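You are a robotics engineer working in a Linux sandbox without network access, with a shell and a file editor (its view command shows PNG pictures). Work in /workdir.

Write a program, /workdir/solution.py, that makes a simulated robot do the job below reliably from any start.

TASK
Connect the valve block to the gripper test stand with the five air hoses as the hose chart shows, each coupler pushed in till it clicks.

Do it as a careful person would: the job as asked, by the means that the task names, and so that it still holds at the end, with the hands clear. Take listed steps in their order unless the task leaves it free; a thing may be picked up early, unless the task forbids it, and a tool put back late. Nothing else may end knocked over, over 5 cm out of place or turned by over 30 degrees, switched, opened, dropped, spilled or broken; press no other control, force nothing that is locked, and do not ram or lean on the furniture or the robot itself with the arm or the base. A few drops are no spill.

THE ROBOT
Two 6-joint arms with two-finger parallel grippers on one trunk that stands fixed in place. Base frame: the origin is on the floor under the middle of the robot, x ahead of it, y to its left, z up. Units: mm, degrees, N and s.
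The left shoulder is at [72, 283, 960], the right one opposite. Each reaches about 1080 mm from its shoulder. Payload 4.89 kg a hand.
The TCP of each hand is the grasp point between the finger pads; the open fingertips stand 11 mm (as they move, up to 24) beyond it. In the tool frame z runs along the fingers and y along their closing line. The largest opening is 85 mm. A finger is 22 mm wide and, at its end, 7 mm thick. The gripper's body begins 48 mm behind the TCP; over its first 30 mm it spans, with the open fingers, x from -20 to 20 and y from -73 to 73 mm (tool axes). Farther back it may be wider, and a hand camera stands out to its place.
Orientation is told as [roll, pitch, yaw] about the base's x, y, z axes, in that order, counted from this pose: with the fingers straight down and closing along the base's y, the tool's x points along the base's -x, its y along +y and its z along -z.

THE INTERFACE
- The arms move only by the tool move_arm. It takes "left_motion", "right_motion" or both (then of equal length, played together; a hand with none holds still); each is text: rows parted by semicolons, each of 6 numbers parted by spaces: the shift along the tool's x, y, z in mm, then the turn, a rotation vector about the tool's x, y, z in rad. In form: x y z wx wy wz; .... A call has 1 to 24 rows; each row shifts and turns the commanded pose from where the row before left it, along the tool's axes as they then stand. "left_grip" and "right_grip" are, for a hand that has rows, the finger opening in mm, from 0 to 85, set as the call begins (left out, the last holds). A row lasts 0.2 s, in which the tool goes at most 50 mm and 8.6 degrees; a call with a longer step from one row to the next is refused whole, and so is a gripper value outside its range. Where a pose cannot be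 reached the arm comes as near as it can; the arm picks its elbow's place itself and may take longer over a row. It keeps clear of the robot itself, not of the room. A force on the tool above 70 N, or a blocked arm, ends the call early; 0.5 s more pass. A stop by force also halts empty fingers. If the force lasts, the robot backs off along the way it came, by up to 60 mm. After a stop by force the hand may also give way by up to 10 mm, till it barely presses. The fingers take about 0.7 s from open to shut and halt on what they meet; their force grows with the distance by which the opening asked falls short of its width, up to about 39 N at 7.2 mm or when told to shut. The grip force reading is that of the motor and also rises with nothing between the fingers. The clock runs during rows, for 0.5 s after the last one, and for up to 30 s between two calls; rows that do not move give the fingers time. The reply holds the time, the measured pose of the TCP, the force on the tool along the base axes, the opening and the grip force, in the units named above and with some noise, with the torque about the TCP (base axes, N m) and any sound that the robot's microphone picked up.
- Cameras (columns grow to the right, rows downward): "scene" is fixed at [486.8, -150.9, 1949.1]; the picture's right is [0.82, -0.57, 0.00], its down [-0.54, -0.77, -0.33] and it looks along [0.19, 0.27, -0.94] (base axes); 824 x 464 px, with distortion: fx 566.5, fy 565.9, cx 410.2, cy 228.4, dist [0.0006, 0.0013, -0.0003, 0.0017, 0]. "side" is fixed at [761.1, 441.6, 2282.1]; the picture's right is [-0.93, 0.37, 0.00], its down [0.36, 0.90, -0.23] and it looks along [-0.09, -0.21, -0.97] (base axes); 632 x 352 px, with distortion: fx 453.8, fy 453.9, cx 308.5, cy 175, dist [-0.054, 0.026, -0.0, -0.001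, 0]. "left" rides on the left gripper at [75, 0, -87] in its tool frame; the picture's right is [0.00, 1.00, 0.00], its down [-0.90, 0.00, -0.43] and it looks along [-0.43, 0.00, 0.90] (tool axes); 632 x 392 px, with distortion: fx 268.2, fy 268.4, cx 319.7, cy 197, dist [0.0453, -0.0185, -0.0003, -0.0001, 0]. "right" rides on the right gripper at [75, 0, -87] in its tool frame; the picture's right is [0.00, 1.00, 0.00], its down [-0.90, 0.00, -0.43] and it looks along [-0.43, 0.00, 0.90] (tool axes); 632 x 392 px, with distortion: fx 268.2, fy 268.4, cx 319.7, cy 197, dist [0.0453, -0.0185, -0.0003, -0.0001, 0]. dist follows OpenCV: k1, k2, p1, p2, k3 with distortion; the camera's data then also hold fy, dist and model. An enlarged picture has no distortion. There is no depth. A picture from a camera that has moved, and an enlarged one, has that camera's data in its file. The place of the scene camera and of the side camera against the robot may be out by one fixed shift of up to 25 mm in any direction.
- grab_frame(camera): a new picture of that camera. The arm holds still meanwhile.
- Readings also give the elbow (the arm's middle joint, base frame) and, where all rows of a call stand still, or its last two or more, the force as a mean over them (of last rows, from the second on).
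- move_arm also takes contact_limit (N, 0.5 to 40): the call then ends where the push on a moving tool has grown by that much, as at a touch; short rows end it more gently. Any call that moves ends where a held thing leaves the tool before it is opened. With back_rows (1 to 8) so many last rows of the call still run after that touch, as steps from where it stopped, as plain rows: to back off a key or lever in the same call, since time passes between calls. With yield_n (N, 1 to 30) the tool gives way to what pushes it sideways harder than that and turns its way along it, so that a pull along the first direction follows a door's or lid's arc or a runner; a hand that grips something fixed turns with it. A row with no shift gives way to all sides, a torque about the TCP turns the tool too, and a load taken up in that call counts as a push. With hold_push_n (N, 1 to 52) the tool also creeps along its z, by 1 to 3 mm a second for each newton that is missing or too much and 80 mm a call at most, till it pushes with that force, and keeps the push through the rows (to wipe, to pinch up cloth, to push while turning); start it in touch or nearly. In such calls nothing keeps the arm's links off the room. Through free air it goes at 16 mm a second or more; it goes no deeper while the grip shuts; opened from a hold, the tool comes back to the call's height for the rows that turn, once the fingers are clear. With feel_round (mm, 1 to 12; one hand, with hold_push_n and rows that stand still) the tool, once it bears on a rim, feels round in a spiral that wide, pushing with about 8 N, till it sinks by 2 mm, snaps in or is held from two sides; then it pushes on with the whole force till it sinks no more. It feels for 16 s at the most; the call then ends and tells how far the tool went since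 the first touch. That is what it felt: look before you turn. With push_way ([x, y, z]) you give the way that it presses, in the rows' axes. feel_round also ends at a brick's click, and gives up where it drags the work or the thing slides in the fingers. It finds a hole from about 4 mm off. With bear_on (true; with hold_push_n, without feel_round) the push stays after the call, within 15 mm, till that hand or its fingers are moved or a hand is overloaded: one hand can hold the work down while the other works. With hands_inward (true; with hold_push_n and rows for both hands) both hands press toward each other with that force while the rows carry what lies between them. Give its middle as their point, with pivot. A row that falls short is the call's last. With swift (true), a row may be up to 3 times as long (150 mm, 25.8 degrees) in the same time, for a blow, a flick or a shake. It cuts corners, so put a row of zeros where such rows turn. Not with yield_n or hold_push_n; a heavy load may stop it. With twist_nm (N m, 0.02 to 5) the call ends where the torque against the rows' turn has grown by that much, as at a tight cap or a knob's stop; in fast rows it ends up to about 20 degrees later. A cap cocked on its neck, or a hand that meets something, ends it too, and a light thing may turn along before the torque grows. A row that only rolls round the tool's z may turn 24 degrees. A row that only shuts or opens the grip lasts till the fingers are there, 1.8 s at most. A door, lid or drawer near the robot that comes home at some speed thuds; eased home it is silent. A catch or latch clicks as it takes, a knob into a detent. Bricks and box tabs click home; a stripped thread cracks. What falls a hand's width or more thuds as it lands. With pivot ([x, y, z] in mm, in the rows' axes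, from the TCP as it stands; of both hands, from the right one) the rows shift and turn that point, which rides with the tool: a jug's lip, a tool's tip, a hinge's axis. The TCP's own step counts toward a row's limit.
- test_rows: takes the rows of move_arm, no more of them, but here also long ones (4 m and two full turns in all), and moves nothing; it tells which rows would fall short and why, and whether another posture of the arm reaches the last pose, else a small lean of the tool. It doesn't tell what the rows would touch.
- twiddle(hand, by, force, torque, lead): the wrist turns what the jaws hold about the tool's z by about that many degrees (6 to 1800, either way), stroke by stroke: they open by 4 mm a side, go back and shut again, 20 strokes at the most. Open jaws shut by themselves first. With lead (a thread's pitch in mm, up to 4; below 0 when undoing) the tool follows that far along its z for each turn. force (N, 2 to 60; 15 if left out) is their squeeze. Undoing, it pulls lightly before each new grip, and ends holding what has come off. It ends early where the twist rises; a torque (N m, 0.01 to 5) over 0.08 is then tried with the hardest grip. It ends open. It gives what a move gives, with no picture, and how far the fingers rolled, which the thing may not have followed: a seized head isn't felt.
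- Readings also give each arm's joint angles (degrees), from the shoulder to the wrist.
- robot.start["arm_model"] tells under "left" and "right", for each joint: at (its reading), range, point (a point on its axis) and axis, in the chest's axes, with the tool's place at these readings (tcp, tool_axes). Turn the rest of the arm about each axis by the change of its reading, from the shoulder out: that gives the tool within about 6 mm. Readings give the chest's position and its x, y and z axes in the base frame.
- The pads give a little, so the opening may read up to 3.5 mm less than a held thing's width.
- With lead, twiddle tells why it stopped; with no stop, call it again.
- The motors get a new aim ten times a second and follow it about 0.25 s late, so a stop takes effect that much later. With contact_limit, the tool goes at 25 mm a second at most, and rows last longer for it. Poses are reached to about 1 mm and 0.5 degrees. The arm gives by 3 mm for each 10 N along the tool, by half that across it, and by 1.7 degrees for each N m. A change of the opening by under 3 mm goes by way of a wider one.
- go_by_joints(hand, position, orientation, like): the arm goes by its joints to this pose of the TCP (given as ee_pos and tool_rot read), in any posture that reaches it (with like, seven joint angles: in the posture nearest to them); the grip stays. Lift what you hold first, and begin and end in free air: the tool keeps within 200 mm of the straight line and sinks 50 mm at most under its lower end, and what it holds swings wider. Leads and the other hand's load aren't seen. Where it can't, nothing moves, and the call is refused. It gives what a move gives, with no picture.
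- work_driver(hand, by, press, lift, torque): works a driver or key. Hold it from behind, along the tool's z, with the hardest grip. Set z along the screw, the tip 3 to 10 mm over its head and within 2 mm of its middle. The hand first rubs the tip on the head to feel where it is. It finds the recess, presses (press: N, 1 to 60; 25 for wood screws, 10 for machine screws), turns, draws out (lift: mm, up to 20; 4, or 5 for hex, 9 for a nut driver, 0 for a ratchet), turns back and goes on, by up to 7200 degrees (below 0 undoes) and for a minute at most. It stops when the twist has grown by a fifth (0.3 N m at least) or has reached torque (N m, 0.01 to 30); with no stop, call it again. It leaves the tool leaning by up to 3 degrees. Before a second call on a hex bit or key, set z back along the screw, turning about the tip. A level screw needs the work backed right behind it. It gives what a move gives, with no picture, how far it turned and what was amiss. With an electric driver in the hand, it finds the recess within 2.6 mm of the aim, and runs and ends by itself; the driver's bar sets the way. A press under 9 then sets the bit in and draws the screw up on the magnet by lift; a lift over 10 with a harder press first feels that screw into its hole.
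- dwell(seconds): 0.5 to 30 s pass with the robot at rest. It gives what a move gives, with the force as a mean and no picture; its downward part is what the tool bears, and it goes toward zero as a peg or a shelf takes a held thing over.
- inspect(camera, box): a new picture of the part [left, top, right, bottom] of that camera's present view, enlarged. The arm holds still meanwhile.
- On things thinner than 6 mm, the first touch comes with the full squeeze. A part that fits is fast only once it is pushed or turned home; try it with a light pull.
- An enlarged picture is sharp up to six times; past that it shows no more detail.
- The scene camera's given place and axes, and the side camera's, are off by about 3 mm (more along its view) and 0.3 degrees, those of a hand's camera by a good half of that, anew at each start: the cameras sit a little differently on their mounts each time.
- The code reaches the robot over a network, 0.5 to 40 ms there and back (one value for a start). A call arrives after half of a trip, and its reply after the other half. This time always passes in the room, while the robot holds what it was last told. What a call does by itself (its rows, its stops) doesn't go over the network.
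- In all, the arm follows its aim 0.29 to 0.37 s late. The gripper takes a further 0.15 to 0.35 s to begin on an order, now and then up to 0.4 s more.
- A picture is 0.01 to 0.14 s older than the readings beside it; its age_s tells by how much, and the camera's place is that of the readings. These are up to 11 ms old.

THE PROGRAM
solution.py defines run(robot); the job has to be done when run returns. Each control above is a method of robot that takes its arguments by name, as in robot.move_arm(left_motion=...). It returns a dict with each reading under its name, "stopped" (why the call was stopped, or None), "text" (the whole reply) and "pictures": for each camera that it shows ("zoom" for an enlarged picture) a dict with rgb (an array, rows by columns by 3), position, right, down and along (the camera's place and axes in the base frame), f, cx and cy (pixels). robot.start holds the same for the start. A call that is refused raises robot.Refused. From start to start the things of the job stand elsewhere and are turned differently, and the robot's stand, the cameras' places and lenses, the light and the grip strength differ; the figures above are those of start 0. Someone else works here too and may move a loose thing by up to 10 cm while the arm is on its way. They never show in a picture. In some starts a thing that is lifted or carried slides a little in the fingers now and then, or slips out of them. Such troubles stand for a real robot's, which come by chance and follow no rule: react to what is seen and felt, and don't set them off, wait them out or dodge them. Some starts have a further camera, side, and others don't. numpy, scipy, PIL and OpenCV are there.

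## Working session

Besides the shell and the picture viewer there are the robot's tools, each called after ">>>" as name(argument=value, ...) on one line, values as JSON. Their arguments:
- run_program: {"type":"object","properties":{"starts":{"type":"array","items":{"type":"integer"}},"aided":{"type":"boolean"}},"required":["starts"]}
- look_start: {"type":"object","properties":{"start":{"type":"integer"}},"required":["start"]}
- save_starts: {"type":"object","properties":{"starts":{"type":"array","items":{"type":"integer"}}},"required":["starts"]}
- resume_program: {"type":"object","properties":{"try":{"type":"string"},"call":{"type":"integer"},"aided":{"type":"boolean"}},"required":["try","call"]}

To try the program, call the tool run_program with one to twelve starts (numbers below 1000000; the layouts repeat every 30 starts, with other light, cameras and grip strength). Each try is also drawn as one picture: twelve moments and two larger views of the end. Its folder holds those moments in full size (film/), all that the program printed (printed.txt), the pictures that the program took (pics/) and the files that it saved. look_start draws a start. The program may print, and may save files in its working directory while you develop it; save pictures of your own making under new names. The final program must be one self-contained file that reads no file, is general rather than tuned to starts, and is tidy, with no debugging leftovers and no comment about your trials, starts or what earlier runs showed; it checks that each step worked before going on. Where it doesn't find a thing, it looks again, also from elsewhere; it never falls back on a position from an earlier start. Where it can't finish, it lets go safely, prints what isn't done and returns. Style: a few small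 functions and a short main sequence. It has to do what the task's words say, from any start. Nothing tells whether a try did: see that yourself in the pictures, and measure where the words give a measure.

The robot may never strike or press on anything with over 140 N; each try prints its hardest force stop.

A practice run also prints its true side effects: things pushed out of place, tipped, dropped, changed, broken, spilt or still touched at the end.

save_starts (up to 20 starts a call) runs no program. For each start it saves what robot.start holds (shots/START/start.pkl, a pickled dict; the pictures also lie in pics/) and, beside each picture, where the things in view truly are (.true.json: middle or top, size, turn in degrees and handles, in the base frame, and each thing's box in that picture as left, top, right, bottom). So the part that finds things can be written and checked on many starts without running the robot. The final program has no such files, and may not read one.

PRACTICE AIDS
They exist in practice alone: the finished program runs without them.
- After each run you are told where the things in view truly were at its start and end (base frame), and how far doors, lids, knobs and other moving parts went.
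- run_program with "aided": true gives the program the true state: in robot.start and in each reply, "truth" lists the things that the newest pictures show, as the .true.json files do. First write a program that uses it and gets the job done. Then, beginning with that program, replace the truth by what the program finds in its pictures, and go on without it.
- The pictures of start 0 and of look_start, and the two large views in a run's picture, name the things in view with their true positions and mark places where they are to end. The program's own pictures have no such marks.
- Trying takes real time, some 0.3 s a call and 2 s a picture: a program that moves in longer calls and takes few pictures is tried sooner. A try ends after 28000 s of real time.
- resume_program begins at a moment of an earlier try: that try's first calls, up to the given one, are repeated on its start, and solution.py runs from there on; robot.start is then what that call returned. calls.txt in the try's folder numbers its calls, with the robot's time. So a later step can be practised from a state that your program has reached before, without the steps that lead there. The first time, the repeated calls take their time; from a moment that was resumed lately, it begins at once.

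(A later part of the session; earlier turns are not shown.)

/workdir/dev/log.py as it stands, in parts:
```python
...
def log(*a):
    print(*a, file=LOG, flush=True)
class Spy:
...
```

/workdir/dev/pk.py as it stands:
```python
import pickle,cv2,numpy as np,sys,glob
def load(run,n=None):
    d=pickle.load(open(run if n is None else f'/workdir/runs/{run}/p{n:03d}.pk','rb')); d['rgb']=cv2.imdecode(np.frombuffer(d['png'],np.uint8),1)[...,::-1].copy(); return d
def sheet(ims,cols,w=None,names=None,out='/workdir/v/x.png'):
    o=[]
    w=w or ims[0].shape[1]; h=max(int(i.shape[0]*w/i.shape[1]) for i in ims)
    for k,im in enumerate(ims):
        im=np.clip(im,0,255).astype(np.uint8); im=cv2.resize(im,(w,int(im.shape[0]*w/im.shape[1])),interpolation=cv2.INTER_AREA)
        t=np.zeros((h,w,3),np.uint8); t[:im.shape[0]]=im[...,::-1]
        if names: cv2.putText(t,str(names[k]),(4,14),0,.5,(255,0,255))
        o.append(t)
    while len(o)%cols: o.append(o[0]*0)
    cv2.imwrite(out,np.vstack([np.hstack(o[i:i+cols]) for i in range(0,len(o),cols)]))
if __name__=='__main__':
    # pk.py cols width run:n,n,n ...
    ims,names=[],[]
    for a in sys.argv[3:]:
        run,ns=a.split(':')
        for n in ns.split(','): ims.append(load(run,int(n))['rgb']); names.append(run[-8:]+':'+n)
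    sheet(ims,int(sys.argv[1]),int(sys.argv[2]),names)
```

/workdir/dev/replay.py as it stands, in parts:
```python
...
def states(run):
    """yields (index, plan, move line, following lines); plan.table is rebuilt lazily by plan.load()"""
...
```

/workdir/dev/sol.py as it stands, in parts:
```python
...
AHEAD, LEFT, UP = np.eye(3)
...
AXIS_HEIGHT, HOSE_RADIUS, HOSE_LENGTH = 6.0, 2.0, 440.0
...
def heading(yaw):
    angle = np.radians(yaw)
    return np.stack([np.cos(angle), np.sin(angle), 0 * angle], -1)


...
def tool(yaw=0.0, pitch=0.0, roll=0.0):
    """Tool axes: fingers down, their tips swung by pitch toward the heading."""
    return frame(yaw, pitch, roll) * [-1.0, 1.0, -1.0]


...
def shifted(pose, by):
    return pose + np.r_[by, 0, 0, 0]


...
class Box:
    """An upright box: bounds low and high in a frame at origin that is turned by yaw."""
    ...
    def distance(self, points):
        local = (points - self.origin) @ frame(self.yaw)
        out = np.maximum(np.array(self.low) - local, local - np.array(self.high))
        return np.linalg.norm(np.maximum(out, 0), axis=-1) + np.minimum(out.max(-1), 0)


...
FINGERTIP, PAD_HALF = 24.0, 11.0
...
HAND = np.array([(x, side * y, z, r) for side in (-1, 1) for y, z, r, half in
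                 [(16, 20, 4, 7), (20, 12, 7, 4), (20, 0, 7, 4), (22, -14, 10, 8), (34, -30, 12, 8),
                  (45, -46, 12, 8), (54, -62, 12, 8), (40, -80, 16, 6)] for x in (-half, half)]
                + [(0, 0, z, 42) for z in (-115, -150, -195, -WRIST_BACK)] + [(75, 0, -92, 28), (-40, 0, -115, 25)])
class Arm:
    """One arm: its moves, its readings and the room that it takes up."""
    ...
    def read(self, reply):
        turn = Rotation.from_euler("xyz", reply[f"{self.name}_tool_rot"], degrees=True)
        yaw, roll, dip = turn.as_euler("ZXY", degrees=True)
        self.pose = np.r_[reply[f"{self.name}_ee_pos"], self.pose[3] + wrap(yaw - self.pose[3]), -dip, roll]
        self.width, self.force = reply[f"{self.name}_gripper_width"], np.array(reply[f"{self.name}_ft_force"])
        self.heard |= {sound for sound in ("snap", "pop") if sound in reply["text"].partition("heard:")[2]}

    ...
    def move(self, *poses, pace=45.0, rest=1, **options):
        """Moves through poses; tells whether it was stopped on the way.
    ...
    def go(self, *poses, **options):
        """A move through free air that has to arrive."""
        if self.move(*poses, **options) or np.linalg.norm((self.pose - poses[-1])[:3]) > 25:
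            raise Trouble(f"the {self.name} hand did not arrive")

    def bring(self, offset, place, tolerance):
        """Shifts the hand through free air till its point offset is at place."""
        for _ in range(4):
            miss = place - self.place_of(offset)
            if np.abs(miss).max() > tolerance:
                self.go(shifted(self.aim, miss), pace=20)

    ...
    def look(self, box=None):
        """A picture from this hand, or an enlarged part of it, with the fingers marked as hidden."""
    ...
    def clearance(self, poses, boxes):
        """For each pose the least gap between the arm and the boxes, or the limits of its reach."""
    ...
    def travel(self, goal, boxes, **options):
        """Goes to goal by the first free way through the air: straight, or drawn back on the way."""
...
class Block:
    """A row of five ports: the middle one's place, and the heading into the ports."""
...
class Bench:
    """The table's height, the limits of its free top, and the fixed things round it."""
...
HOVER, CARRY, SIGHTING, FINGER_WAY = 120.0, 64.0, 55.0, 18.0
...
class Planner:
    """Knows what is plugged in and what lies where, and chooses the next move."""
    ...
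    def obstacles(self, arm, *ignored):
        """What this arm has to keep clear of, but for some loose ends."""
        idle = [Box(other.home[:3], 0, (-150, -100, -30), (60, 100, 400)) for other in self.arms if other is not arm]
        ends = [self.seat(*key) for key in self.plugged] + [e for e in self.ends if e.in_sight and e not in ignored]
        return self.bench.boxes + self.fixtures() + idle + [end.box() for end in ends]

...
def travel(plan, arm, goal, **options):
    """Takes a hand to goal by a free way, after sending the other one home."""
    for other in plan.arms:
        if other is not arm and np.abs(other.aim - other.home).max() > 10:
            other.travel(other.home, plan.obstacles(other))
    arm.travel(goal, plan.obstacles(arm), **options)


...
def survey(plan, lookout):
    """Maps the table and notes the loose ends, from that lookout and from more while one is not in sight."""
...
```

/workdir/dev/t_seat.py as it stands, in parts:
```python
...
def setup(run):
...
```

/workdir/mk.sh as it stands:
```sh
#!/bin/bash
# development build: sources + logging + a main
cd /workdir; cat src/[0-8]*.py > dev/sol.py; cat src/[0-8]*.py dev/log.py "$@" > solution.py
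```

View /workdir/v/x.png

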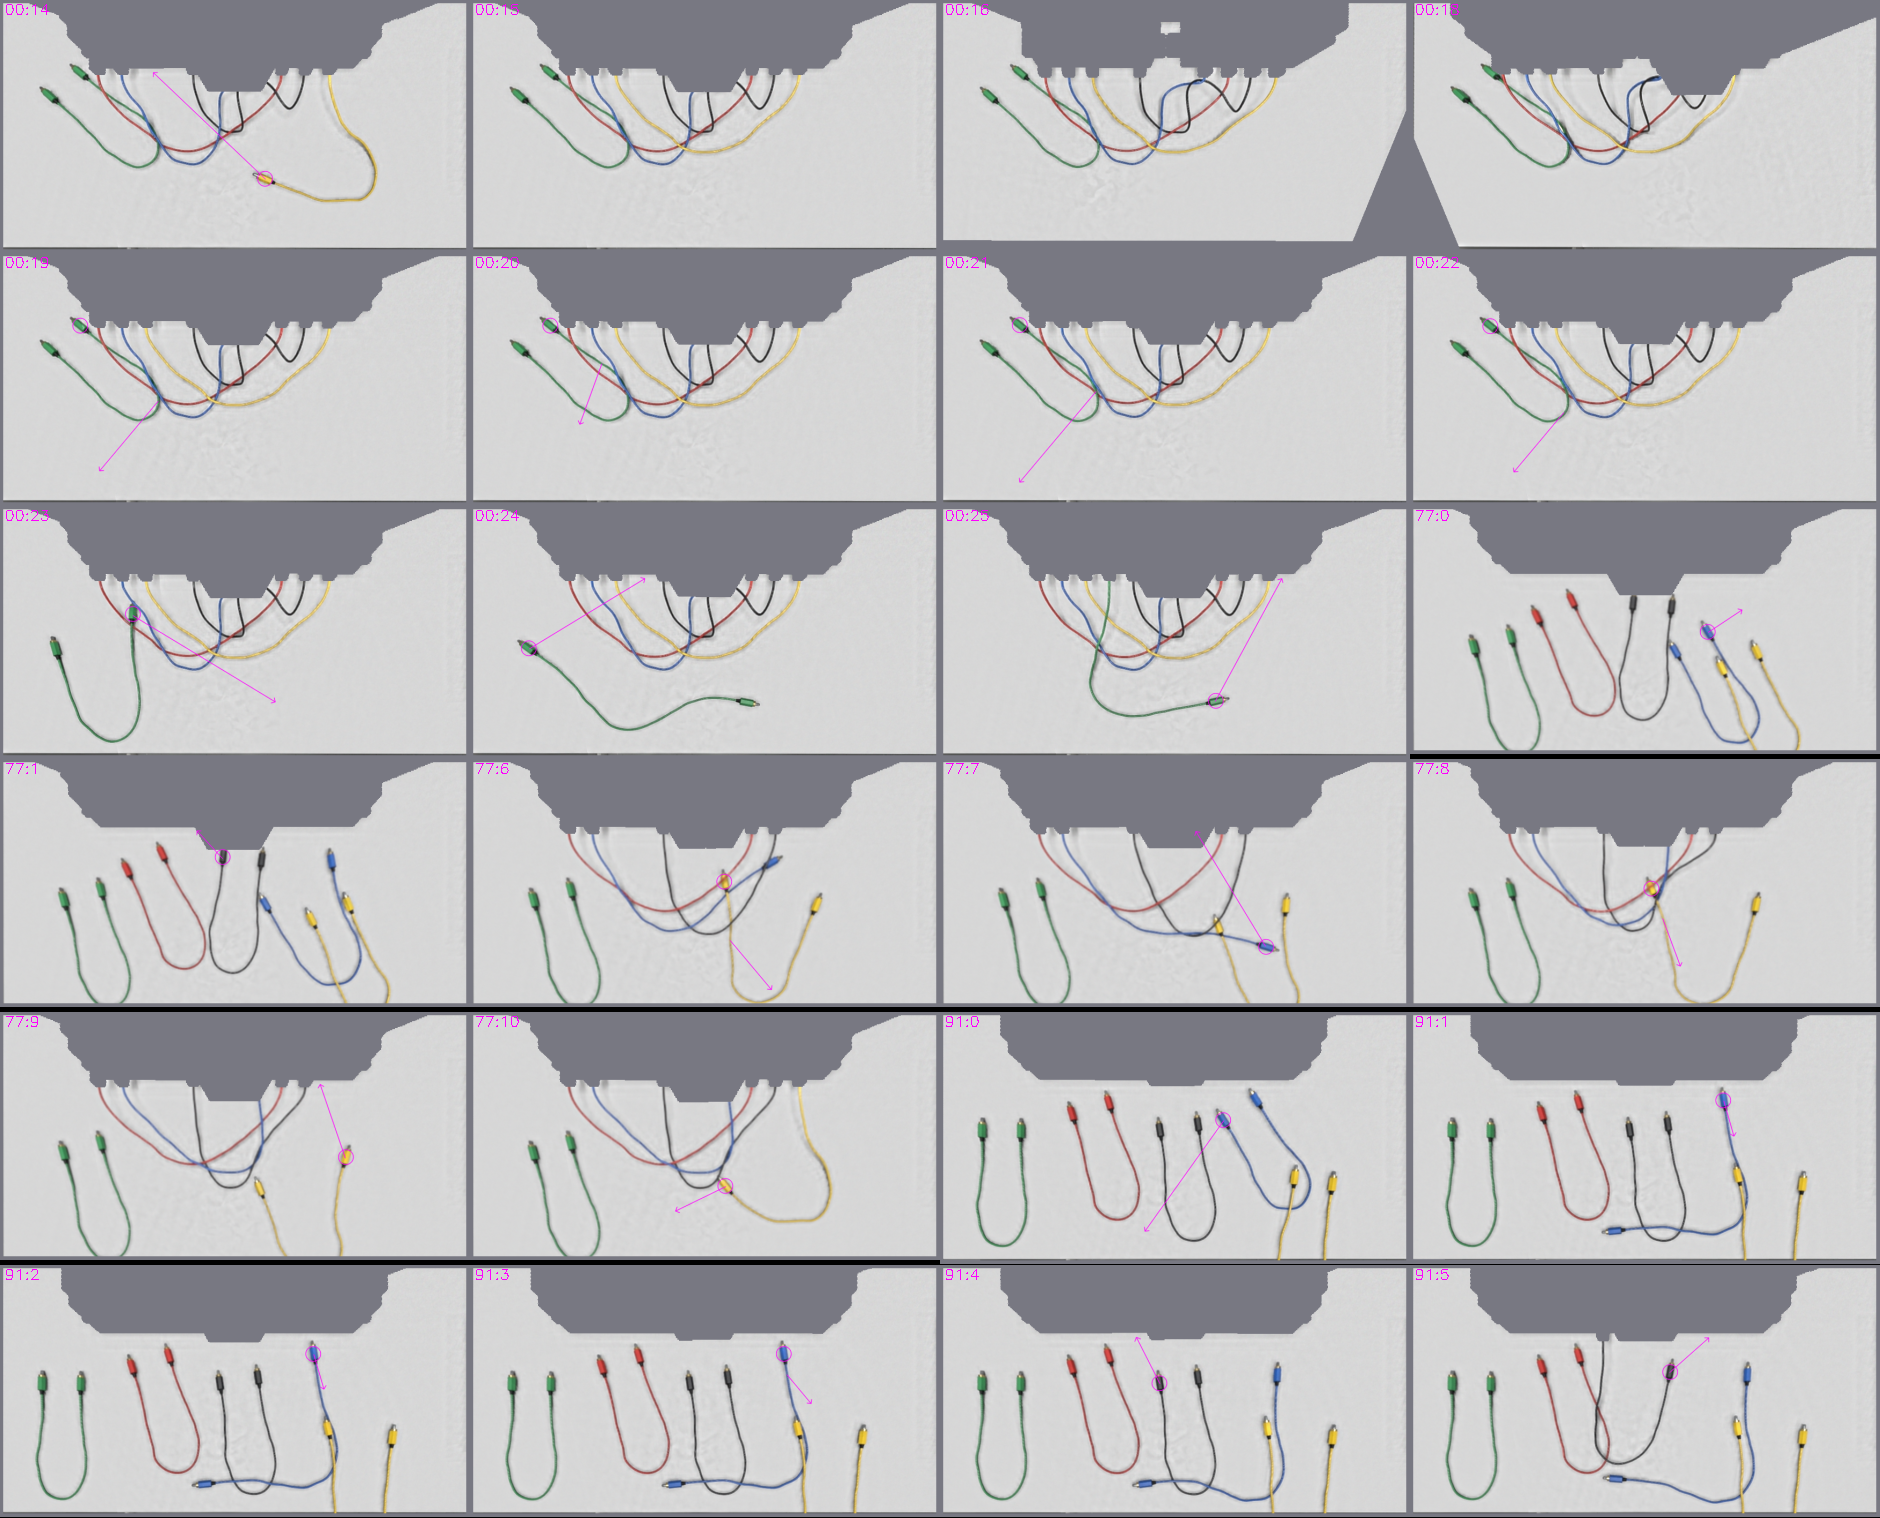

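```bash
cd /workdir; sed -n '/^MOVE 1 /,/^MOVE 3 /p' runs/024_start191/log.txt | cut -c1-230 | sed 's/head pan, tilt: \[[^]]*\]//' | grep -v picture; cat dev/t_seat.py | head -40; grep -n "^MOVE\|^IDLE" -B3 runs/024_start171/log.txt | grep -v "^--" | cut -c1-150 | head -24; sed -n 1,5p runs/024_start171/calls.txt | cut -c1-200
```

```text
MOVE 1 ('blue', 1) left [798.5  11.2 866.3] 9 behind 2.0 0 0 0 raised 0 to (array([733.2,  -8. , 866.3]), -51, 64.0) black red blue yellow green 
  [54] t=111 l rows=9 {'left_grip': 20.0} [799.2, 9.2, 1003.1] [0.0, 0.1, 8.9] f [0.59, -0.47, -0.16] w 20.5 0.1
   closer [798.5  10.6 866.3] 10 was [798.5  11.2 866.3] 9 room 13.0 was 13.0 gap 3.3
  [56] t=113 l rows=7  [799.5, 10.5, 903.9] [0.0, 0.1, 9.9] f [-0.5, -0.9, -0.3] w 20.5 0.0
  [57] t=114 l rows=2  [798.9, 10.9, 899.3] [0.0, 0.1, 9.9] f [0.1, 0.6, 0.2] w 20.5 0.0
  [58] t=116 l rows=12 {'contact_limit': 3} [797.5, 12.2, 889.9] [0.0, 0.0, 9.9] f [0.6, -0.5, 0.9] w 20.5 0.1 stopped in row 9 (left hand): the force on the tool changed by as much as was asked; the commanded pose now li
   down [-1.   1.6  5.6 -0.1 -0.   0. ]
TROUBLE the fingers met something
  [59] t=120 l rows=13 {'contact_limit': 4} [795.9, 12.6, 949.2] [0.0, 0.1, 9.9] f [0.4, -0.9, -0.2] w 20.5 0.0
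  [60] t=123 l rows=12 {'contact_limit': 4} [797.1, 12.2, 1004.3] [0.0, 0.1, 9.9] f [0.8, 0.2, 0.2] w 20.5 0.2
  [61] t=125 l rows=9 {'left_grip': 4} [687.9, 161.6, 1234.4] [-0.1, 5.2, 0.0] f [-0.77, 0.5, 0.56] w 3.2 0.1
ENDS red0:774,350,17 red1:796,281,17 yellow0:660,-15,10 yellow1:643,-135,-6 green0:742,515,-2 green1:742,444,-1 blue0:556,215,96 blue1:799,11,9 black0:744,186,9 black1:755,115,8
MOVE 2 ('blue', 1) left [797.5  11.  866.3] 9 behind 2.0 0 0 0 raised 3.6 to (array([733.2,  -8. , 866.3]), -52, 64.0) black red blue yellow green 
  [64] t=132 l rows=9 {'left_grip': 20.0} [799.2, 11.6, 1006.4] [0.1, 0.1, 9.1] f [0.41, -0.38, -0.13] w 19.9 0.1
   closer [798.5  10.6 866.3] 10 was [797.5  11.  866.3] 9 room 28.0 was 28.0 gap 6.6
  [66] t=134 l rows=7  [798.1, 8.5, 908.5] [0.1, 0.0, 10.1] f [0.5, 0.2, 0.2] w 19.9 0.0
  [67] t=135 l rows=2  [798.7, 10.1, 902.9] [0.1, 0.0, 10.1] f [-0.3, 1.7, -0.1] w 19.9 0.0
  [68] t=137 l rows=14 {'contact_limit': 3} [799.4, 8.8, 895.7] [0.0, 0.0, 10.1] f [-0.5, -0.3, 0.8] w 19.9 0.1 stopped in row 7 (left hand): the force on the tool changed by as much as was asked; the commanded pose now li
   down [ 0.9 -1.8  7.8  0.1 -0.   0. ]
TROUBLE the fingers met something
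  [69] t=143 l rows=24 {'contact_limit': 4} [799.0, 9.4, 1003.8] [0.1, 0.0, 10.1] f [-0.4, -0.1, -0.3] w 19.9 0.1
  [70] t=145 l rows=9 {'left_grip': 4} [691.3, 160.0, 1233.2] [0.1, 5.1, 0.0] f [-0.85, 0.3, 0.58] w 3.8 0.2
ENDS red0:775,350,17 red1:796,281,17 yellow0:660,-16,10 yellow1:643,-135,-6 green0:741,516,-2 green1:741,444,-2 blue0:556,215,95 blue1:799,11,9 black0:744,186,9 black1:755,116,9
MOVE 3 ('blue', 1) left [760.    5.  866.3] 9 behind 40.0 0 0 0 raised 0 to (array([706.3, -40. , 866.3]), 29, 8) black red blue yellow green 
import sys,re; sys.path.insert(0,'dev')
from t_map import *
import sol
sol.log=lambda *a:print(*a)
def setup(run):
    L=open(f'runs/{run}/log.txt').read(); line=L[L.index('SETUP'):].split('\n')[0]
    bl=[Block(np.array(eval('['+m[0]+']')),float(m[1])) for m in re.findall(r'middle=array\(\[(.*?)\]\), yaw=np.float64\((.*?)\)',line)]
    mounts=[np.array(m.split(),float) for m in re.findall(r'\[([-\d. ]+)\]',line)[-2:]]
    h,front,left,right=map(float,line.split()[-4:]); foot=(bl[0].middle+bl[1].middle)/2-50*UP; depth=foot[0]-front; l=left-foot[1]; r=foot[1]-right
    boxes = [Box(foot, 0, (-depth, -r - LAMP_BOX[0], 0), (150, -r, LAMP_BOX[1])),Box(foot, 0, (-depth, -r - LAMP_BOX[0], 0), (150, -r - LAMP_HANDLE[0], LAMP_HANDLE[1])),
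             Box(foot, 0, (-1000, l + WALL_GAP, 0), (1000, 2000, 2000)),Box(foot, 0, (135, -2000, 0), (1000, 2000, 2000)),Box(foot, 0, (-70, -2000, HEADROOM), (1000, -115, 2000))]
    bench=Bench(h,front,foot[0]+120,right,left,boxes)
    arms=[Arm(Fake(None),n) for n in ('left','right')]; ports={}
    for a,m in zip(arms,mounts): a.mount=m
    for i,(c,j) in enumerate(zip(("red","blue","yellow","green","black"),(1,0,3,4,2))): ports[c,0],ports[c,1]=i,j
    return Planner(arms,bl,bench,ports)
def look(plan,run,n):
    d=pk.load(run,n); a=plan.arms[d['side']=='right']; a.robot=Fake(d)
    a.read({a.name+'_ee_pos':d['ee'],a.name+'_tool_rot':d['rot'],a.name+'_gripper_width':d['width'],'text':'',a.name+'_ft_force':[0,0,0]}); return a.look()
if __name__=='__main__':
  for spec in sys.argv[1:]:
    run,ns=spec.split(':'); plan=setup(run)
    for n in ns.split(','):
        b=int(n[0]=='s'); v=look(plan,run,int(n[1:])); v.hide(plan.blocks[b].boxes()[0].corners())
        print(n,[is_seated(plan,plan.seat(c,b),v) for c in COLOURS])
60-  [35] picture 16 left [0, 0, 330, 290]
61-  [36] picture 17 left [302, 0, 632, 290]
62-ENDS red0:669,227,-3 red1:666,156,-2 yellow0:683,-229,2 yellow1:686,-299,5 green0:688,434,33 green1:726,373,32 blue0:710,-67,-24 blue1:681,-132,-27
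63:MOVE 0 ('blue', 0) left [708.3 -65.8 866.2] -24 behind 2.0 0 0 0 raised 0 to (array([525.4,  38.9, 866.2]), 69, 64.0) black red blue yellow green 
80-  [51] picture 19 left [0, 0, 330, 290]
81-  [52] picture 20 left [302, 0, 632, 290]
82-ENDS red0:668,227,-3 red1:665,156,-2 yellow0:683,-228,3 yellow1:686,-299,5 green0:688,434,33 green1:726,373,32 blue0:566,13,20 blue1:570,-74,-12 bl
83:MOVE 1 ('black', 0) left [601.1  62.8 866.2] -2 behind 2.0 6 0 0 raised 0 to None black red blue yellow green 
103-  [68] picture 23 left [0, 0, 330, 290]
104-  [69] picture 24 left [302, 0, 632, 290]
105-ENDS red0:669,228,-2 red1:665,156,-1 yellow0:683,-228,3 yellow1:686,-299,4 green0:688,435,33 green1:726,374,32 blue0:623,-21,-29 blue1:568,-75,-39
106:MOVE 2 ('blue', 0) left [494.4 111.8 866.2] -15 behind 190.0 0 0 0 raised 0 to (array([477.9, 205.3, 866.2]), -55, 50) black red blue yellow green
123-  [84] picture 26 left [0, 0, 330, 290]
124-  [85] picture 27 left [302, 0, 632, 290]
125-ENDS red0:669,228,-1 red1:665,156,-3 yellow0:683,-228,4 yellow1:686,-299,5 green0:688,435,34 green1:726,373,32 blue0:568,41,-44 blue1:511,34,-57 b
126:IDLE
128-  [87] picture 28 left [0, 0, 330, 290]
129-  [88] picture 29 left [302, 0, 632, 290]
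130-ENDS red0:669,228,-3 red1:665,156,-4 yellow0:683,-227,5 yellow1:685,-298,5 green0:688,436,33 green1:726,375,32 blue0:516,145,98 blue1:512,35,-57 b
131:IDLE
134-  [91] picture 30 right [0, 0, 330, 290]
135-  [92] picture 31 right [302, 0, 632, 290]
136-ENDS red0:667,226,-2 red1:664,154,-5 yellow0:682,-228,3 yellow1:686,-299,3 green0:686,433,33 green1:724,371,32 blue0:567,41,-44 blue1:510,34,-57 b
137:IDLE
1 2.9 s move_arm
2 5.2 s move_arm
3 5.2 s grab_frame
4 7.7 s move_arm
5 7.8 s inspect
```

```bash
cd /workdir; cat > /tmp/x.py <<'E'
import sys; sys.path.insert(0,'dev')
from replay import *
plan=setup('024_start191'); print(plan.blocks)
for pose in ([797.5,12.2,889.9,9.9,0,0],[799.4,8.8,895.7,10.1,0,0]):
    pose=np.array(pose); balls=pose[:3]+HAND[:,:3]@tool(*pose[3:]).T
    for i,b in enumerate(plan.obstacles(plan.arms[0])):
        d=b.distance(balls)-HAND[:,3]
        if d.min()<25: print(i,d.min().round(1),HAND[d.argmin()],balls[d.argmin()].round())
    print(plan.arms[0].clearance(pose[None],plan.obstacles(plan.arms[0])))
E
python /tmp/x.py; grep -h "   down" runs/02*/log.txt | wc -l; python - <<'E'
import glob,re
for f in sorted(glob.glob('/workdir/runs/02*/log.txt')):
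    L=open(f).read().split('\n'); 
    for i,l in enumerate(L):
        if 'met something' in l:
            mv=next(x for x in L[i::-1] if x.startswith('MOVE')); cl=next(x for x in L[i::-1] if x.startswith('   closer'))
            if 'crowding' in mv: continue
            print(f[14:26],mv[5:85],'|',cl.split('room')[1],'|',L[i-1][8:24])
E
python dev/pk.py 2 800 024_start191:21,6,7,8
```

```text
[Block(middle=array([845.6, 309.5, 910.2]), yaw=0.0010377557864909726), Block(middle=array([845.3,  39.4, 910.3]), yaw=0.008151824504861056)]
8 19.6 [ -8. -54. -62.  12.] [815. -40. 952.]
9 8.8 [ -40.    0. -115.   25.] [ 837.   19. 1005.]
[8.8]
8 18.1 [ -8. -45. -46.  12.] [815. -34. 942.]
9 13.5 [ -40.    0. -115.   25.] [ 839.   16. 1011.]
[13.5]
1073
020_start69/ 7 ('blue', 1) left [646.3  12.3 866.8] -2 behind 2.0 0 0 0 raised 3.8 to (array( |  7.0 was 8.0 gap 78.7 | [-0.1 -0.9  8.9 
020_start74/ 9 ('red', 0) left [759.1 132.9 866.1] 20 behind 2.0 0 0 0 raised 3.8 to (array([ |  12.0 was 10.0 gap 4.2 | [ 0.3 -0.6  7.  
020_start80/ 2 ('black', 1) left [774.1 135.  865.5] 30 behind 2.0 0 0 0 raised 3.8 to (array |  11.0 was 11.0 gap 4.6 | [-0.3 -0.6  8.7 
020_start82/ 0 ('blue', 1) right [797.3 -52.2 866.5] 10 behind 2.0 0 0 0 raised 0 to (array([ |  13.0 was 13.0 gap 3.3 | [ 1.4 -0.4  5.1 
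021_start134 13 ('yellow', 0) left [727.5 -15.6 866.7] 31 behind 2.0 0 0 0 raised 3.6 to (arr |  8.0 was 8.0 gap 40.8 | [ 0.1 -0.5 10.5 
021_start135 10 ('red', 1) left [766.9 286.6 865.9] -1 behind 2.0 6 0 0 raised 0 to None red  |  10.0 was 13.0 gap 28.5 | [ 1.9 -1.6  4.9 
021_start135 11 ('red', 1) left [766.9 283.6 865.9] -1 behind 2.0 0 0 0 raised 3.6 to (array( |  10.0 was 20.5 gap 24.2 | [ 1.8  1.9  4.7 
021_start135 14 ('red', 1) left [766.9 283.7 865.9] -2 behind 2.0 0 0 0 raised 3.6 to (array( |  10.0 was 21.0 gap 24.2 | [-0.7  0.2  5.4 
021_start135 17 ('red', 1) left [766.9 284.6 865.9] -1 behind 2.0 0 0 0 raised 3.6 to (array( |  11.0 was 19.0 gap 24.2 | [ 0.8  0.7  4.8 
021_start135 20 ('red', 1) left [766.9 283.6 865.9] -1 behind 2.0 0 0 0 raised 3.6 to (array( |  11.0 was 20.0 gap 20.4 | [-0.2 -0.3  5.6 
021_start135 26 ('red', 1) left [766.8 281.7 865.9] -3 behind 2.0 0 0 0 raised 3.6 to (array( |  10.0 was 7.0 gap 19.5 | [-0.2  0.5  6.2 
021_start140 12 ('blue', 0) left [617.5  63.6 866.2] 52 behind 190.0 0 0 0 raised 0 to (array |  1.0 was 2.0 gap 137.6 | [ 1.4 -1.   3.2 
021_start142 0 ('blue', 1) right [797.  -51.5 866.3] 9 behind 2.0 0 0 0 raised 0 to (array([  |  13.0 was 13.0 gap 3.9 | [ 0.   0.   5.1 
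021_start144 6 ('blue', 1) left [738.2 -58.1 865.8] -72 behind 2.0 0 0 0 raised 3.6 to (array |  7.0 was 7.0 gap 18.4 | [0.9 0.3 6.1 0.3
022_start172 0 ('blue', 1) right [797.9 -52.7 866.1] 9 behind 2.0 0 0 0 raised 0 to (array([  |  13.0 was 13.0 gap 4.0 | [ 2.5  0.6  5.2 
023_start154 0 ('blue', 0) right [792.8 -59.2 866.5] 1 behind 2.0 0 0 0 raised 0 to (array([5 |  13.0 was 13.0 gap 5.8 | [ 1.1 -1.4  3.6 
023_start161 10 ('blue', 0) left [565.5 155.5 866.5] 65 behind 2.0 0 0 0 raised 3.6 to (array |  8.0 was 8.0 gap 19.2 | [ 0.1 -0.2  7.4 
023_start161 18 ('blue', 1) left [656.5  63.1 866.5] 20 behind 2.0 0 0 0 raised 3.6 to (array |  7.0 was 8.0 gap 41.1 | [-0.5  1.2  7.8 
024_start171 11 ('black', 1) left [527.4  77.7 866.2] -79 behind 2.0 0 0 0 raised 3.6 to (arr |  8.0 was 7.0 gap 5.0 | [ 0.4 -0.5 10.2 
024_start171 34 ('black', 1) left [557.3 -50.2 866.2] -84 behind 2.0 0 0 0 raised 3.6 to (arr |  7.0 was 7.0 gap 15.8 | [-0.6 -1.   8.3 
024_start171 50 ('black', 1) left [514.6 179.7 866.2] -78 behind 2.0 0 0 0 raised 3.6 to (arr |  7.0 was 7.0 gap 130.7 | [0.4 1.2 8.4 0.1
024_start173 14 ('green', 1) left [771.4 257.1 866.4] 39 behind 2.0 7 0 0 raised 3.6 to (arra |  9.0 was 7.0 gap 8.7 | [-0.2 -0.4  5.7 
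024_start191 1 ('blue', 1) left [798.5  11.2 866.3] 9 behind 2.0 0 0 0 raised 0 to (array([73 |  13.0 was 13.0 gap 3.3 | [-1.   1.6  5.6 
024_start191 2 ('blue', 1) left [797.5  11.  866.3] 9 behind 2.0 0 0 0 raised 3.6 to (array([ |  28.0 was 28.0 gap 6.6 | [ 0.9 -1.8  7.8 
```

View /workdir/v/x.png

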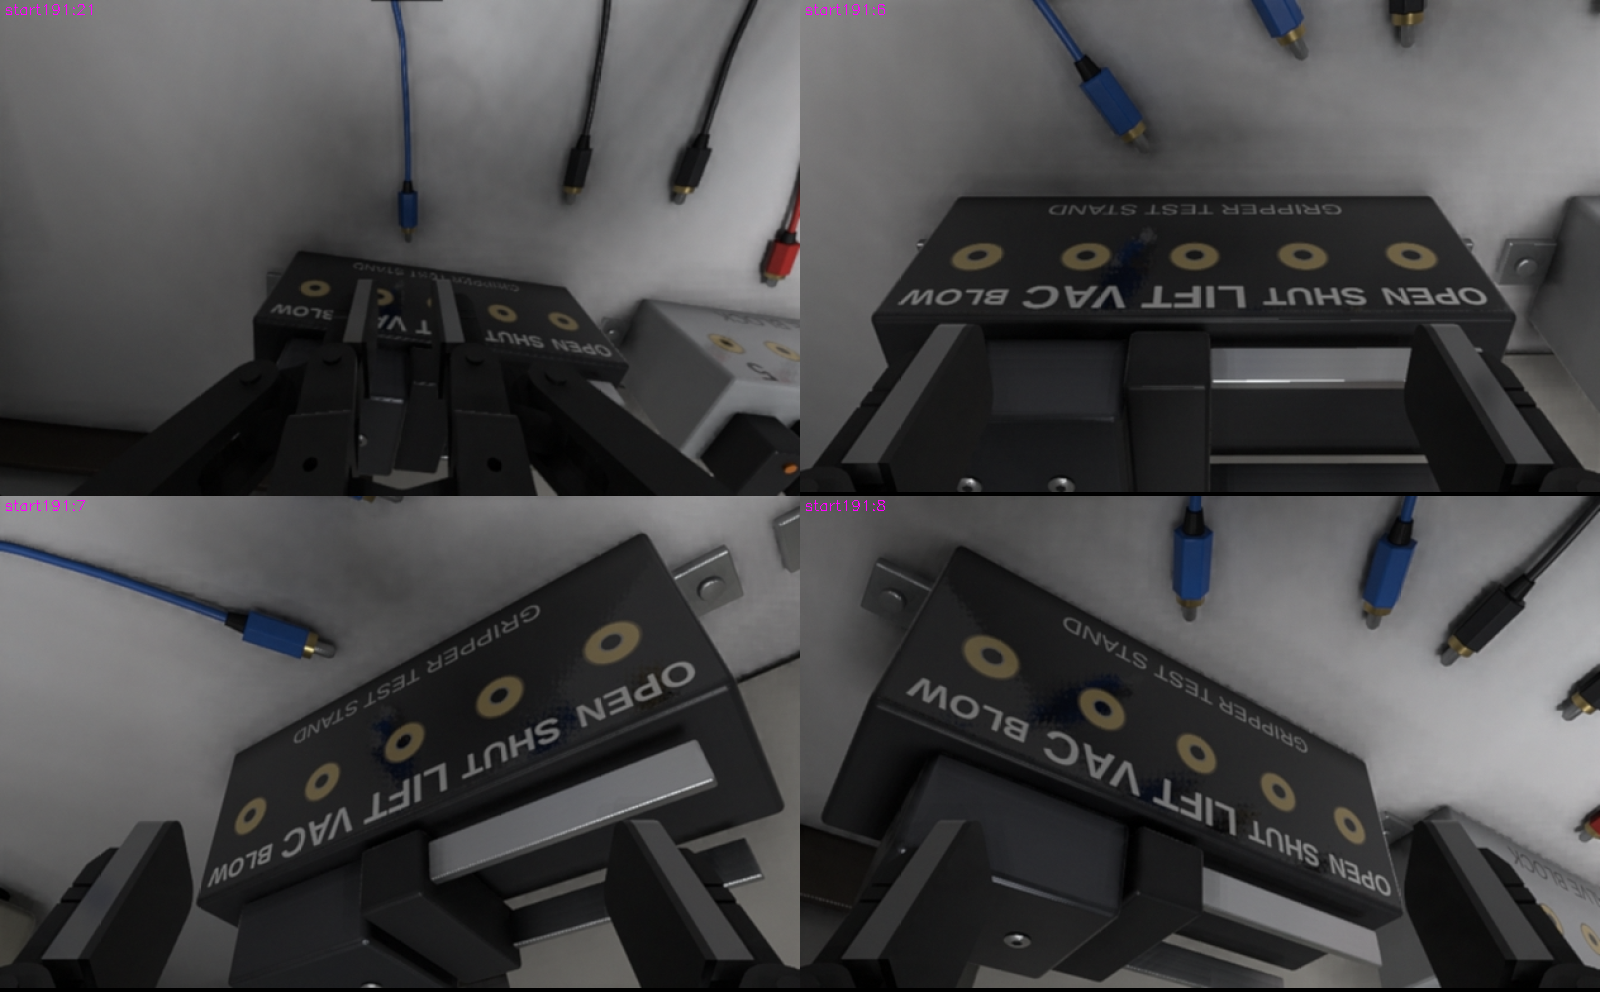

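```bash
cd /workdir; cat > dev/mkresume.py <<'E'
# mkresume.py run k -- prints a function resumed(robot) that rebuilds the plan as at survey k, and the call number
import sys; sys.path.insert(0,'dev')
from replay import *
run,K=sys.argv[1],int(sys.argv[2])
for k,plan,line,rest in states(run):
    if k==K: break
L=open(f'runs/{run}/log.txt').read(); call=int(re.search(rf'\[(\d+)\] picture {plan.pics[0]} ',L)[1])-1
print(f'# resume {run} at call {call}',file=sys.stderr)
b=plan.bench; f=lambda a:f'np.array({np.array(a,float).round(4).tolist()})'
print(f'''
def set_up(robot):
    robot.start = dict(robot.start); robot.start['text'] = ''
    robot.start.setdefault('arm_model', {{n: {{'point': [p]}} for n, p in { {a.name:(a.base-[0,0,960]).tolist() for a in plan.arms} }.items()}})
    robot.start.setdefault('chest position', [0, 0, 960])
    arms = Arm(robot, 'left'), Arm(robot, 'right')
    arms[0].mount, arms[1].mount = {f(plan.arms[0].mount)}, {f(plan.arms[1].mount)}
    blocks = [{", ".join(f"Block({f(x.middle)}, {x.yaw})" for x in plan.blocks)}]
    bench = Bench({b.height}, {b.front}, {b.back}, {b.right}, {b.left}, [{", ".join(f"Box({f(x.origin)}, 0, {f(x.low)}, {f(x.high)})" for x in b.boxes)}])
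    plan = Planner(arms, blocks, bench, {plan.ports}); plan.plugged = set({list(plan.plugged)})
    log('SETUP', blocks, arms[0].mount, arms[1].mount, plan.ports, bench.height, bench.front, bench.left, bench.right)
    log('PLUGGED', list(plan.plugged))
    return plan
''')
E
python dev/mkresume.py 024_start171 2 > /tmp/res.py; cat > /tmp/main.py <<'E'
def run(robot):
    robot = Spy(robot)
    plan = set_up(robot)
    def show():
        survey(plan, 0)
        log('ENDS', *[f'{e.colour}{e.block}:{e.middle[0]:.0f},{e.middle[1]:.0f},{e.yaw:.0f}' + '?' * (not e.in_sight) for e in plan.ends]); log('IDLE')
    show()
    for key, turn, push in [(('blue', 0), 25, 3), (('black', 1), -45, 3), (('red', 1), -90, 3), (('red', 0), 180, 5), (('green', 1), 0, 2)]:
        end = next(e for e in plan.ends if e.key == key)
        arm = plan.arms[0]
        pose = np.r_[end.middle + (FINGERTIP + AXIS_HEIGHT) * UP, end.yaw, 0, 0]
        travel(plan, arm, shifted(pose, HOVER * UP), grip=0, rest=2)
        arm.go(shifted(pose, 15 * UP), pace=25)
        arm.bring((0, 0, 0), pose[:3] + 12 * UP, 1.0)
        arm.move(shifted(arm.aim, -16 * UP), pace=1.8, contact_limit=3)
        log('   down', key, arm.pose - pose)
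        for _ in range(2):
            arm.move(shifted(arm.aim, 22 * heading(end.yaw + turn)), pace=4, hold_push_n=push)
            arm.look((200, 200, 440, 392))
        arm.go(shifted(arm.aim, HOVER * UP), pace=20)
        show()
E
./mk.sh /tmp/res.py /tmp/main.py
```

```text
# resume 024_start171 at call 67
```

>>> resume_program(try="024_start171", call=67)

```text
start 171: the program ran to its end; ended at 242 s after 65 calls; force stops 0; side effects: none; picture: runs/025_start171/film.png
truly, at the start (base frame, mm): green air hose middle [600.0, 340.0, 863.0]; green coupler middle [690.0, 438.0, 866.0], turned -58.0 degrees; green coupler middle [728.0, 376.0, 866.0], turned -58.0 degrees; red air hose middle [541.0, 197.0, 863.0]; red coupler middle [671.0, 227.0, 866.0], turned -93.0 degrees; red coupler middle [668.0, 156.0, 866.0], turned -93.0 degrees; black air hose middle [557.0, 36.0, 863.0]; black coupler middle [689.0, 70.0, 866.0], turned -90.0 degrees; black coupler middle [679.0, 10.0, 866.0], turned -83.0 degrees; blue air hose middle [580.0, -48.0, 864.0]; blue coupler middle [711.0, -68.0, 866.0], turned -114.0 degrees; blue coupler middle [682.0, -133.0, 866.0], turned -116.0 degrees; yellow air hose middle [559.0, -272.0, 863.0]; yellow coupler middle [685.0, -230.0, 866.0], turned -87.0 degrees; yellow coupler middle [689.0, -302.0, 866.0], turned -87.0 degrees
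truly, at the end (base frame, mm): green air hose middle [606.0, 342.0, 863.0]; green coupler middle [690.0, 438.0, 866.0], turned -58.0 degrees; green coupler middle [738.0, 383.0, 866.0], turned -59.0 degrees; red air hose middle [527.0, 194.0, 863.0]; red coupler middle [642.0, 227.0, 866.0], turned -96.0 degrees; red coupler middle [668.0, 150.0, 866.0], turned -95.0 degrees; black air hose middle [628.0, 89.0, 874.0]; black coupler middle [782.0, 129.0, 909.0], turned -88.0 degrees; black coupler middle [687.0, -53.0, 866.0], turned -142.0 degrees; blue air hose middle [544.0, 33.0, 864.0]; blue coupler middle [689.0, -23.0, 867.0], turned -116.0 degrees; blue coupler middle [583.0, -81.0, 866.0], turned -128.0 degrees; yellow air hose middle [559.0, -272.0, 863.0]; yellow coupler middle [685.0, -230.0, 866.0], turned -87.0 degrees; yellow coupler middle [689.0, -302.0, 866.0], turned -87.0 degrees; hose chart middle [944.0, 75.0, 1019.0], turned -90.0 degrees
```

```bash
cd /workdir; sed 's/head pan, tilt: \[[^]]*\]//' runs/025_start171/log.txt | grep -A4 "^   down\|^ENDS" | grep -v "picture\|rest\|IDLE\|^--" | cut -c1-330; cat runs/025_start171/printed.txt; sed -i "s/^    return Planner(arms,bl,bench,ports)/    p=Planner(arms,bl,bench,ports); m=re.search('PLUGGED (.*)',L); p.plugged=set(eval(m[1])) if m else set(); return p/" dev/t_seat.py; python dev/replay.py 3 620 025_start171:0,1,2,3,4,5
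```

```text
ENDS red0:669,228,-2 red1:665,156,1 yellow0:683,-228,3 yellow1:686,-299,3 green0:688,435,33 green1:726,374,33 blue0:660,-12,-24 blue1:581,-78,-33 black1:666,-34,-48
  [4] t=140 l rows=8 {'left_grip': 0} [661.5, -8.2, 1015.6] [0.1, 0.2, -24.1] f [0.44, -0.39, -0.45] w 0.0 21.1 
  [5] t=141 l rows=6  [658.5, -13.8, 910.7] [0.1, 0.2, -24.1] f [-0.3, -0.7, 0.0] w 0.0 21.0 
  [6] t=142 l rows=2  [659.5, -11.5, 907.6] [0.0, 0.2, -24.1] f [-0.4, 0.0, -0.1] w 0.0 20.9 
   down ('blue', 0) [-0.3 -0.4 -0.2 -0.1 -0.2  0.1]
  [8] t=147 l rows=7 {'hold_push_n': 3} [681.0, -11.7, 895.9] [0.0, 0.2, -24.1] f [-1.4, 0.6, 3.4] w 0.0 21.4 
  [10] t=149 l rows=7 {'hold_push_n': 3} [703.1, -11.1, 894.6] [0.1, 0.2, -24.1] f [0.6, 0.5, -0.5] w 0.0 20.7 
ENDS red0:668,227,-3 red1:665,155,-4 yellow0:683,-229,2 yellow1:686,-299,5 green0:688,434,33 green1:726,373,32 blue0:685,-14,-25 blue1:582,-79,-37 black1:685,-41,-54
  [16] t=161 l rows=10 {'left_grip': 0} [685.6, -42.1, 1016.4] [-0.1, 0.0, -54.1] f [0.43, -0.42, -0.03] w 0.0 21.0 
  [17] t=163 l rows=6  [686.0, -40.7, 911.8] [-0.1, 0.0, -54.0] f [0.2, -0.6, 0.2] w 0.0 20.9 
  [18] t=164 l rows=2  [684.9, -40.7, 908.6] [-0.1, 0.0, -54.0] f [-0.3, 0.0, 0.3] w 0.0 20.9 
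   down ('black', 1) [ 0.4  0.2 -0.4  0.  -0.  -0.1]
  [20] t=168 l rows=7 {'hold_push_n': 3} [681.4, -62.3, 895.7] [-0.1, 0.1, -54.0] f [-1.2, 0.4, 3.4] w 0.0 20.7 
  [22] t=170 l rows=7 {'hold_push_n': 3} [678.7, -84.1, 889.8] [-0.1, 0.0, -54.0] f [-0.1, 0.0, -0.1] w 0.0 20.2 
ENDS red0:669,227,-3 red1:665,155,-4 yellow0:683,-228,3 yellow1:686,-299,5 green0:688,434,33 green1:726,373,32 blue0:686,-21,-24 blue1:582,-79,-37 black1:683,-51,-53
  [28] t=183 l rows=8 {'left_grip': 0} [666.8, 154.2, 1017.7] [-0.1, 0.1, -4.1] f [0.69, 0.13, -0.64] w 0.2 21.3 
  [29] t=185 l rows=6  [665.4, 158.2, 911.8] [-0.1, 0.1, -4.1] f [0.3, -0.4, -0.3] w 0.2 21.1 
  [30] t=186 l rows=2  [664.6, 155.0, 907.9] [-0.1, 0.1, -4.1] f [0.2, 0.0, 1.1] w 0.2 21.1 
   down ('red', 1) [ 0.2 -0.4 -0.4 -0.1 -0.1 -0.1]
  [32] t=191 l rows=7 {'hold_push_n': 3} [662.4, 132.3, 893.4] [-0.1, 0.1, -4.1] f [-0.8, 0.7, -0.2] w 0.2 20.2 
  [34] t=193 l rows=7 {'hold_push_n': 3} [661.2, 110.8, 886.7] [0.0, 0.0, -4.1] f [1.9, 1.1, 2.0] w 0.2 20.8 
ENDS red0:669,228,-2 red1:665,151,-5 yellow0:683,-228,4 yellow1:686,-299,4 green0:688,434,32 green1:726,374,33 blue0:688,-22,-26 blue1:582,-79,-39 black1:686,-51,-51
  [40] t=204 l rows=9 {'left_grip': 0} [671.8, 227.4, 1018.9] [0.0, -0.3, -1.7] f [0.56, 0.71, -0.55] w 0.0 21.3 
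  [41] t=206 l rows=6  [667.4, 227.4, 910.3] [0.0, -0.3, -1.7] f [0.1, 0.5, -0.3] w 0.0 21.1 
  [42] t=207 l rows=2  [669.6, 228.8, 908.6] [0.0, -0.3, -1.7] f [0.6, 0.2, -0.5] w 0.0 20.8 
   down ('red', 0) [ 0.4  0.4 -0.3  0.3  0.3  0. ]
  [46] t=214 l rows=7 {'hold_push_n': 5} [648.1, 228.6, 895.9] [0.0, -0.5, -1.7] f [2.4, 0.1, 5.8] w 0.0 16.4 
  [48] t=216 l rows=7 {'hold_push_n': 5} [626.0, 228.8, 895.8] [0.0, -0.5, -1.7] f [1.9, -0.1, 5.4] w 0.0 15.8 
ENDS red0:640,226,-8 red1:666,151,-6 yellow0:683,-228,3 yellow1:686,-299,5 green0:689,435,34 green1:727,374,33 blue0:688,-22,-26 blue1:583,-80,-39 black1:687,-51,-52
  [54] t=227 l rows=11 {'left_grip': 0} [728.3, 372.8, 1014.6] [-0.2, -0.1, 32.8] f [0.28, 0.5, -0.18] w 0.0 20.9 
  [55] t=229 l rows=6  [724.5, 374.0, 912.9] [-0.1, 0.0, 32.8] f [0.1, 0.7, -0.1] w 0.0 21.2 
  [56] t=230 l rows=2  [726.7, 373.2, 907.9] [-0.1, -0.1, 32.8] f [-0.4, 0.8, -0.3] w 0.0 21.0 
   down ('green', 1) [ 1.3 -0.6 -0.2 -0.2  0.  -0.1]
  [58] t=234 l rows=7 {'hold_push_n': 2} [746.9, 386.0, 895.8] [-0.1, 0.0, 32.8] f [-0.3, -1.0, 2.8] w 0.0 20.5 
  [60] t=237 l rows=7 {'hold_push_n': 2} [765.6, 397.9, 893.3] [-0.1, 0.0, 32.8] f [-0.4, 0.7, -0.3] w 0.0 20.7 
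ENDS red0:639,227,-7 red1:665,151,-6 yellow0:683,-228,5 yellow1:686,-299,4 green0:688,434,32 green1:736,379,31 blue0:688,-22,-25 blue1:582,-80,-39 black1:686,-51,-51Traceback (most recent call last):
  File "/workdir/dev/replay.py", line 44, in <module>
    for k,plan,line,rest in states(run):
                            ~~~~~~^^^^^
  File "/workdir/dev/replay.py", line 7, in states
    plan=setup(run); L=open(f'runs/{run}/log.txt').read().split('\n'); pics=[]; k=0; key=None
  File "/workdir/dev/t_seat.py", line 9, in setup
    h,front,left,right=map(float,line.split()[-4:]); foot=(bl[0].middle+bl[1].middle)/2-50*UP; depth=foot[0]-front; l=left-foot[1]; r=foot[1]-right
                                                           ~~^^^
IndexError: list index out of range
```

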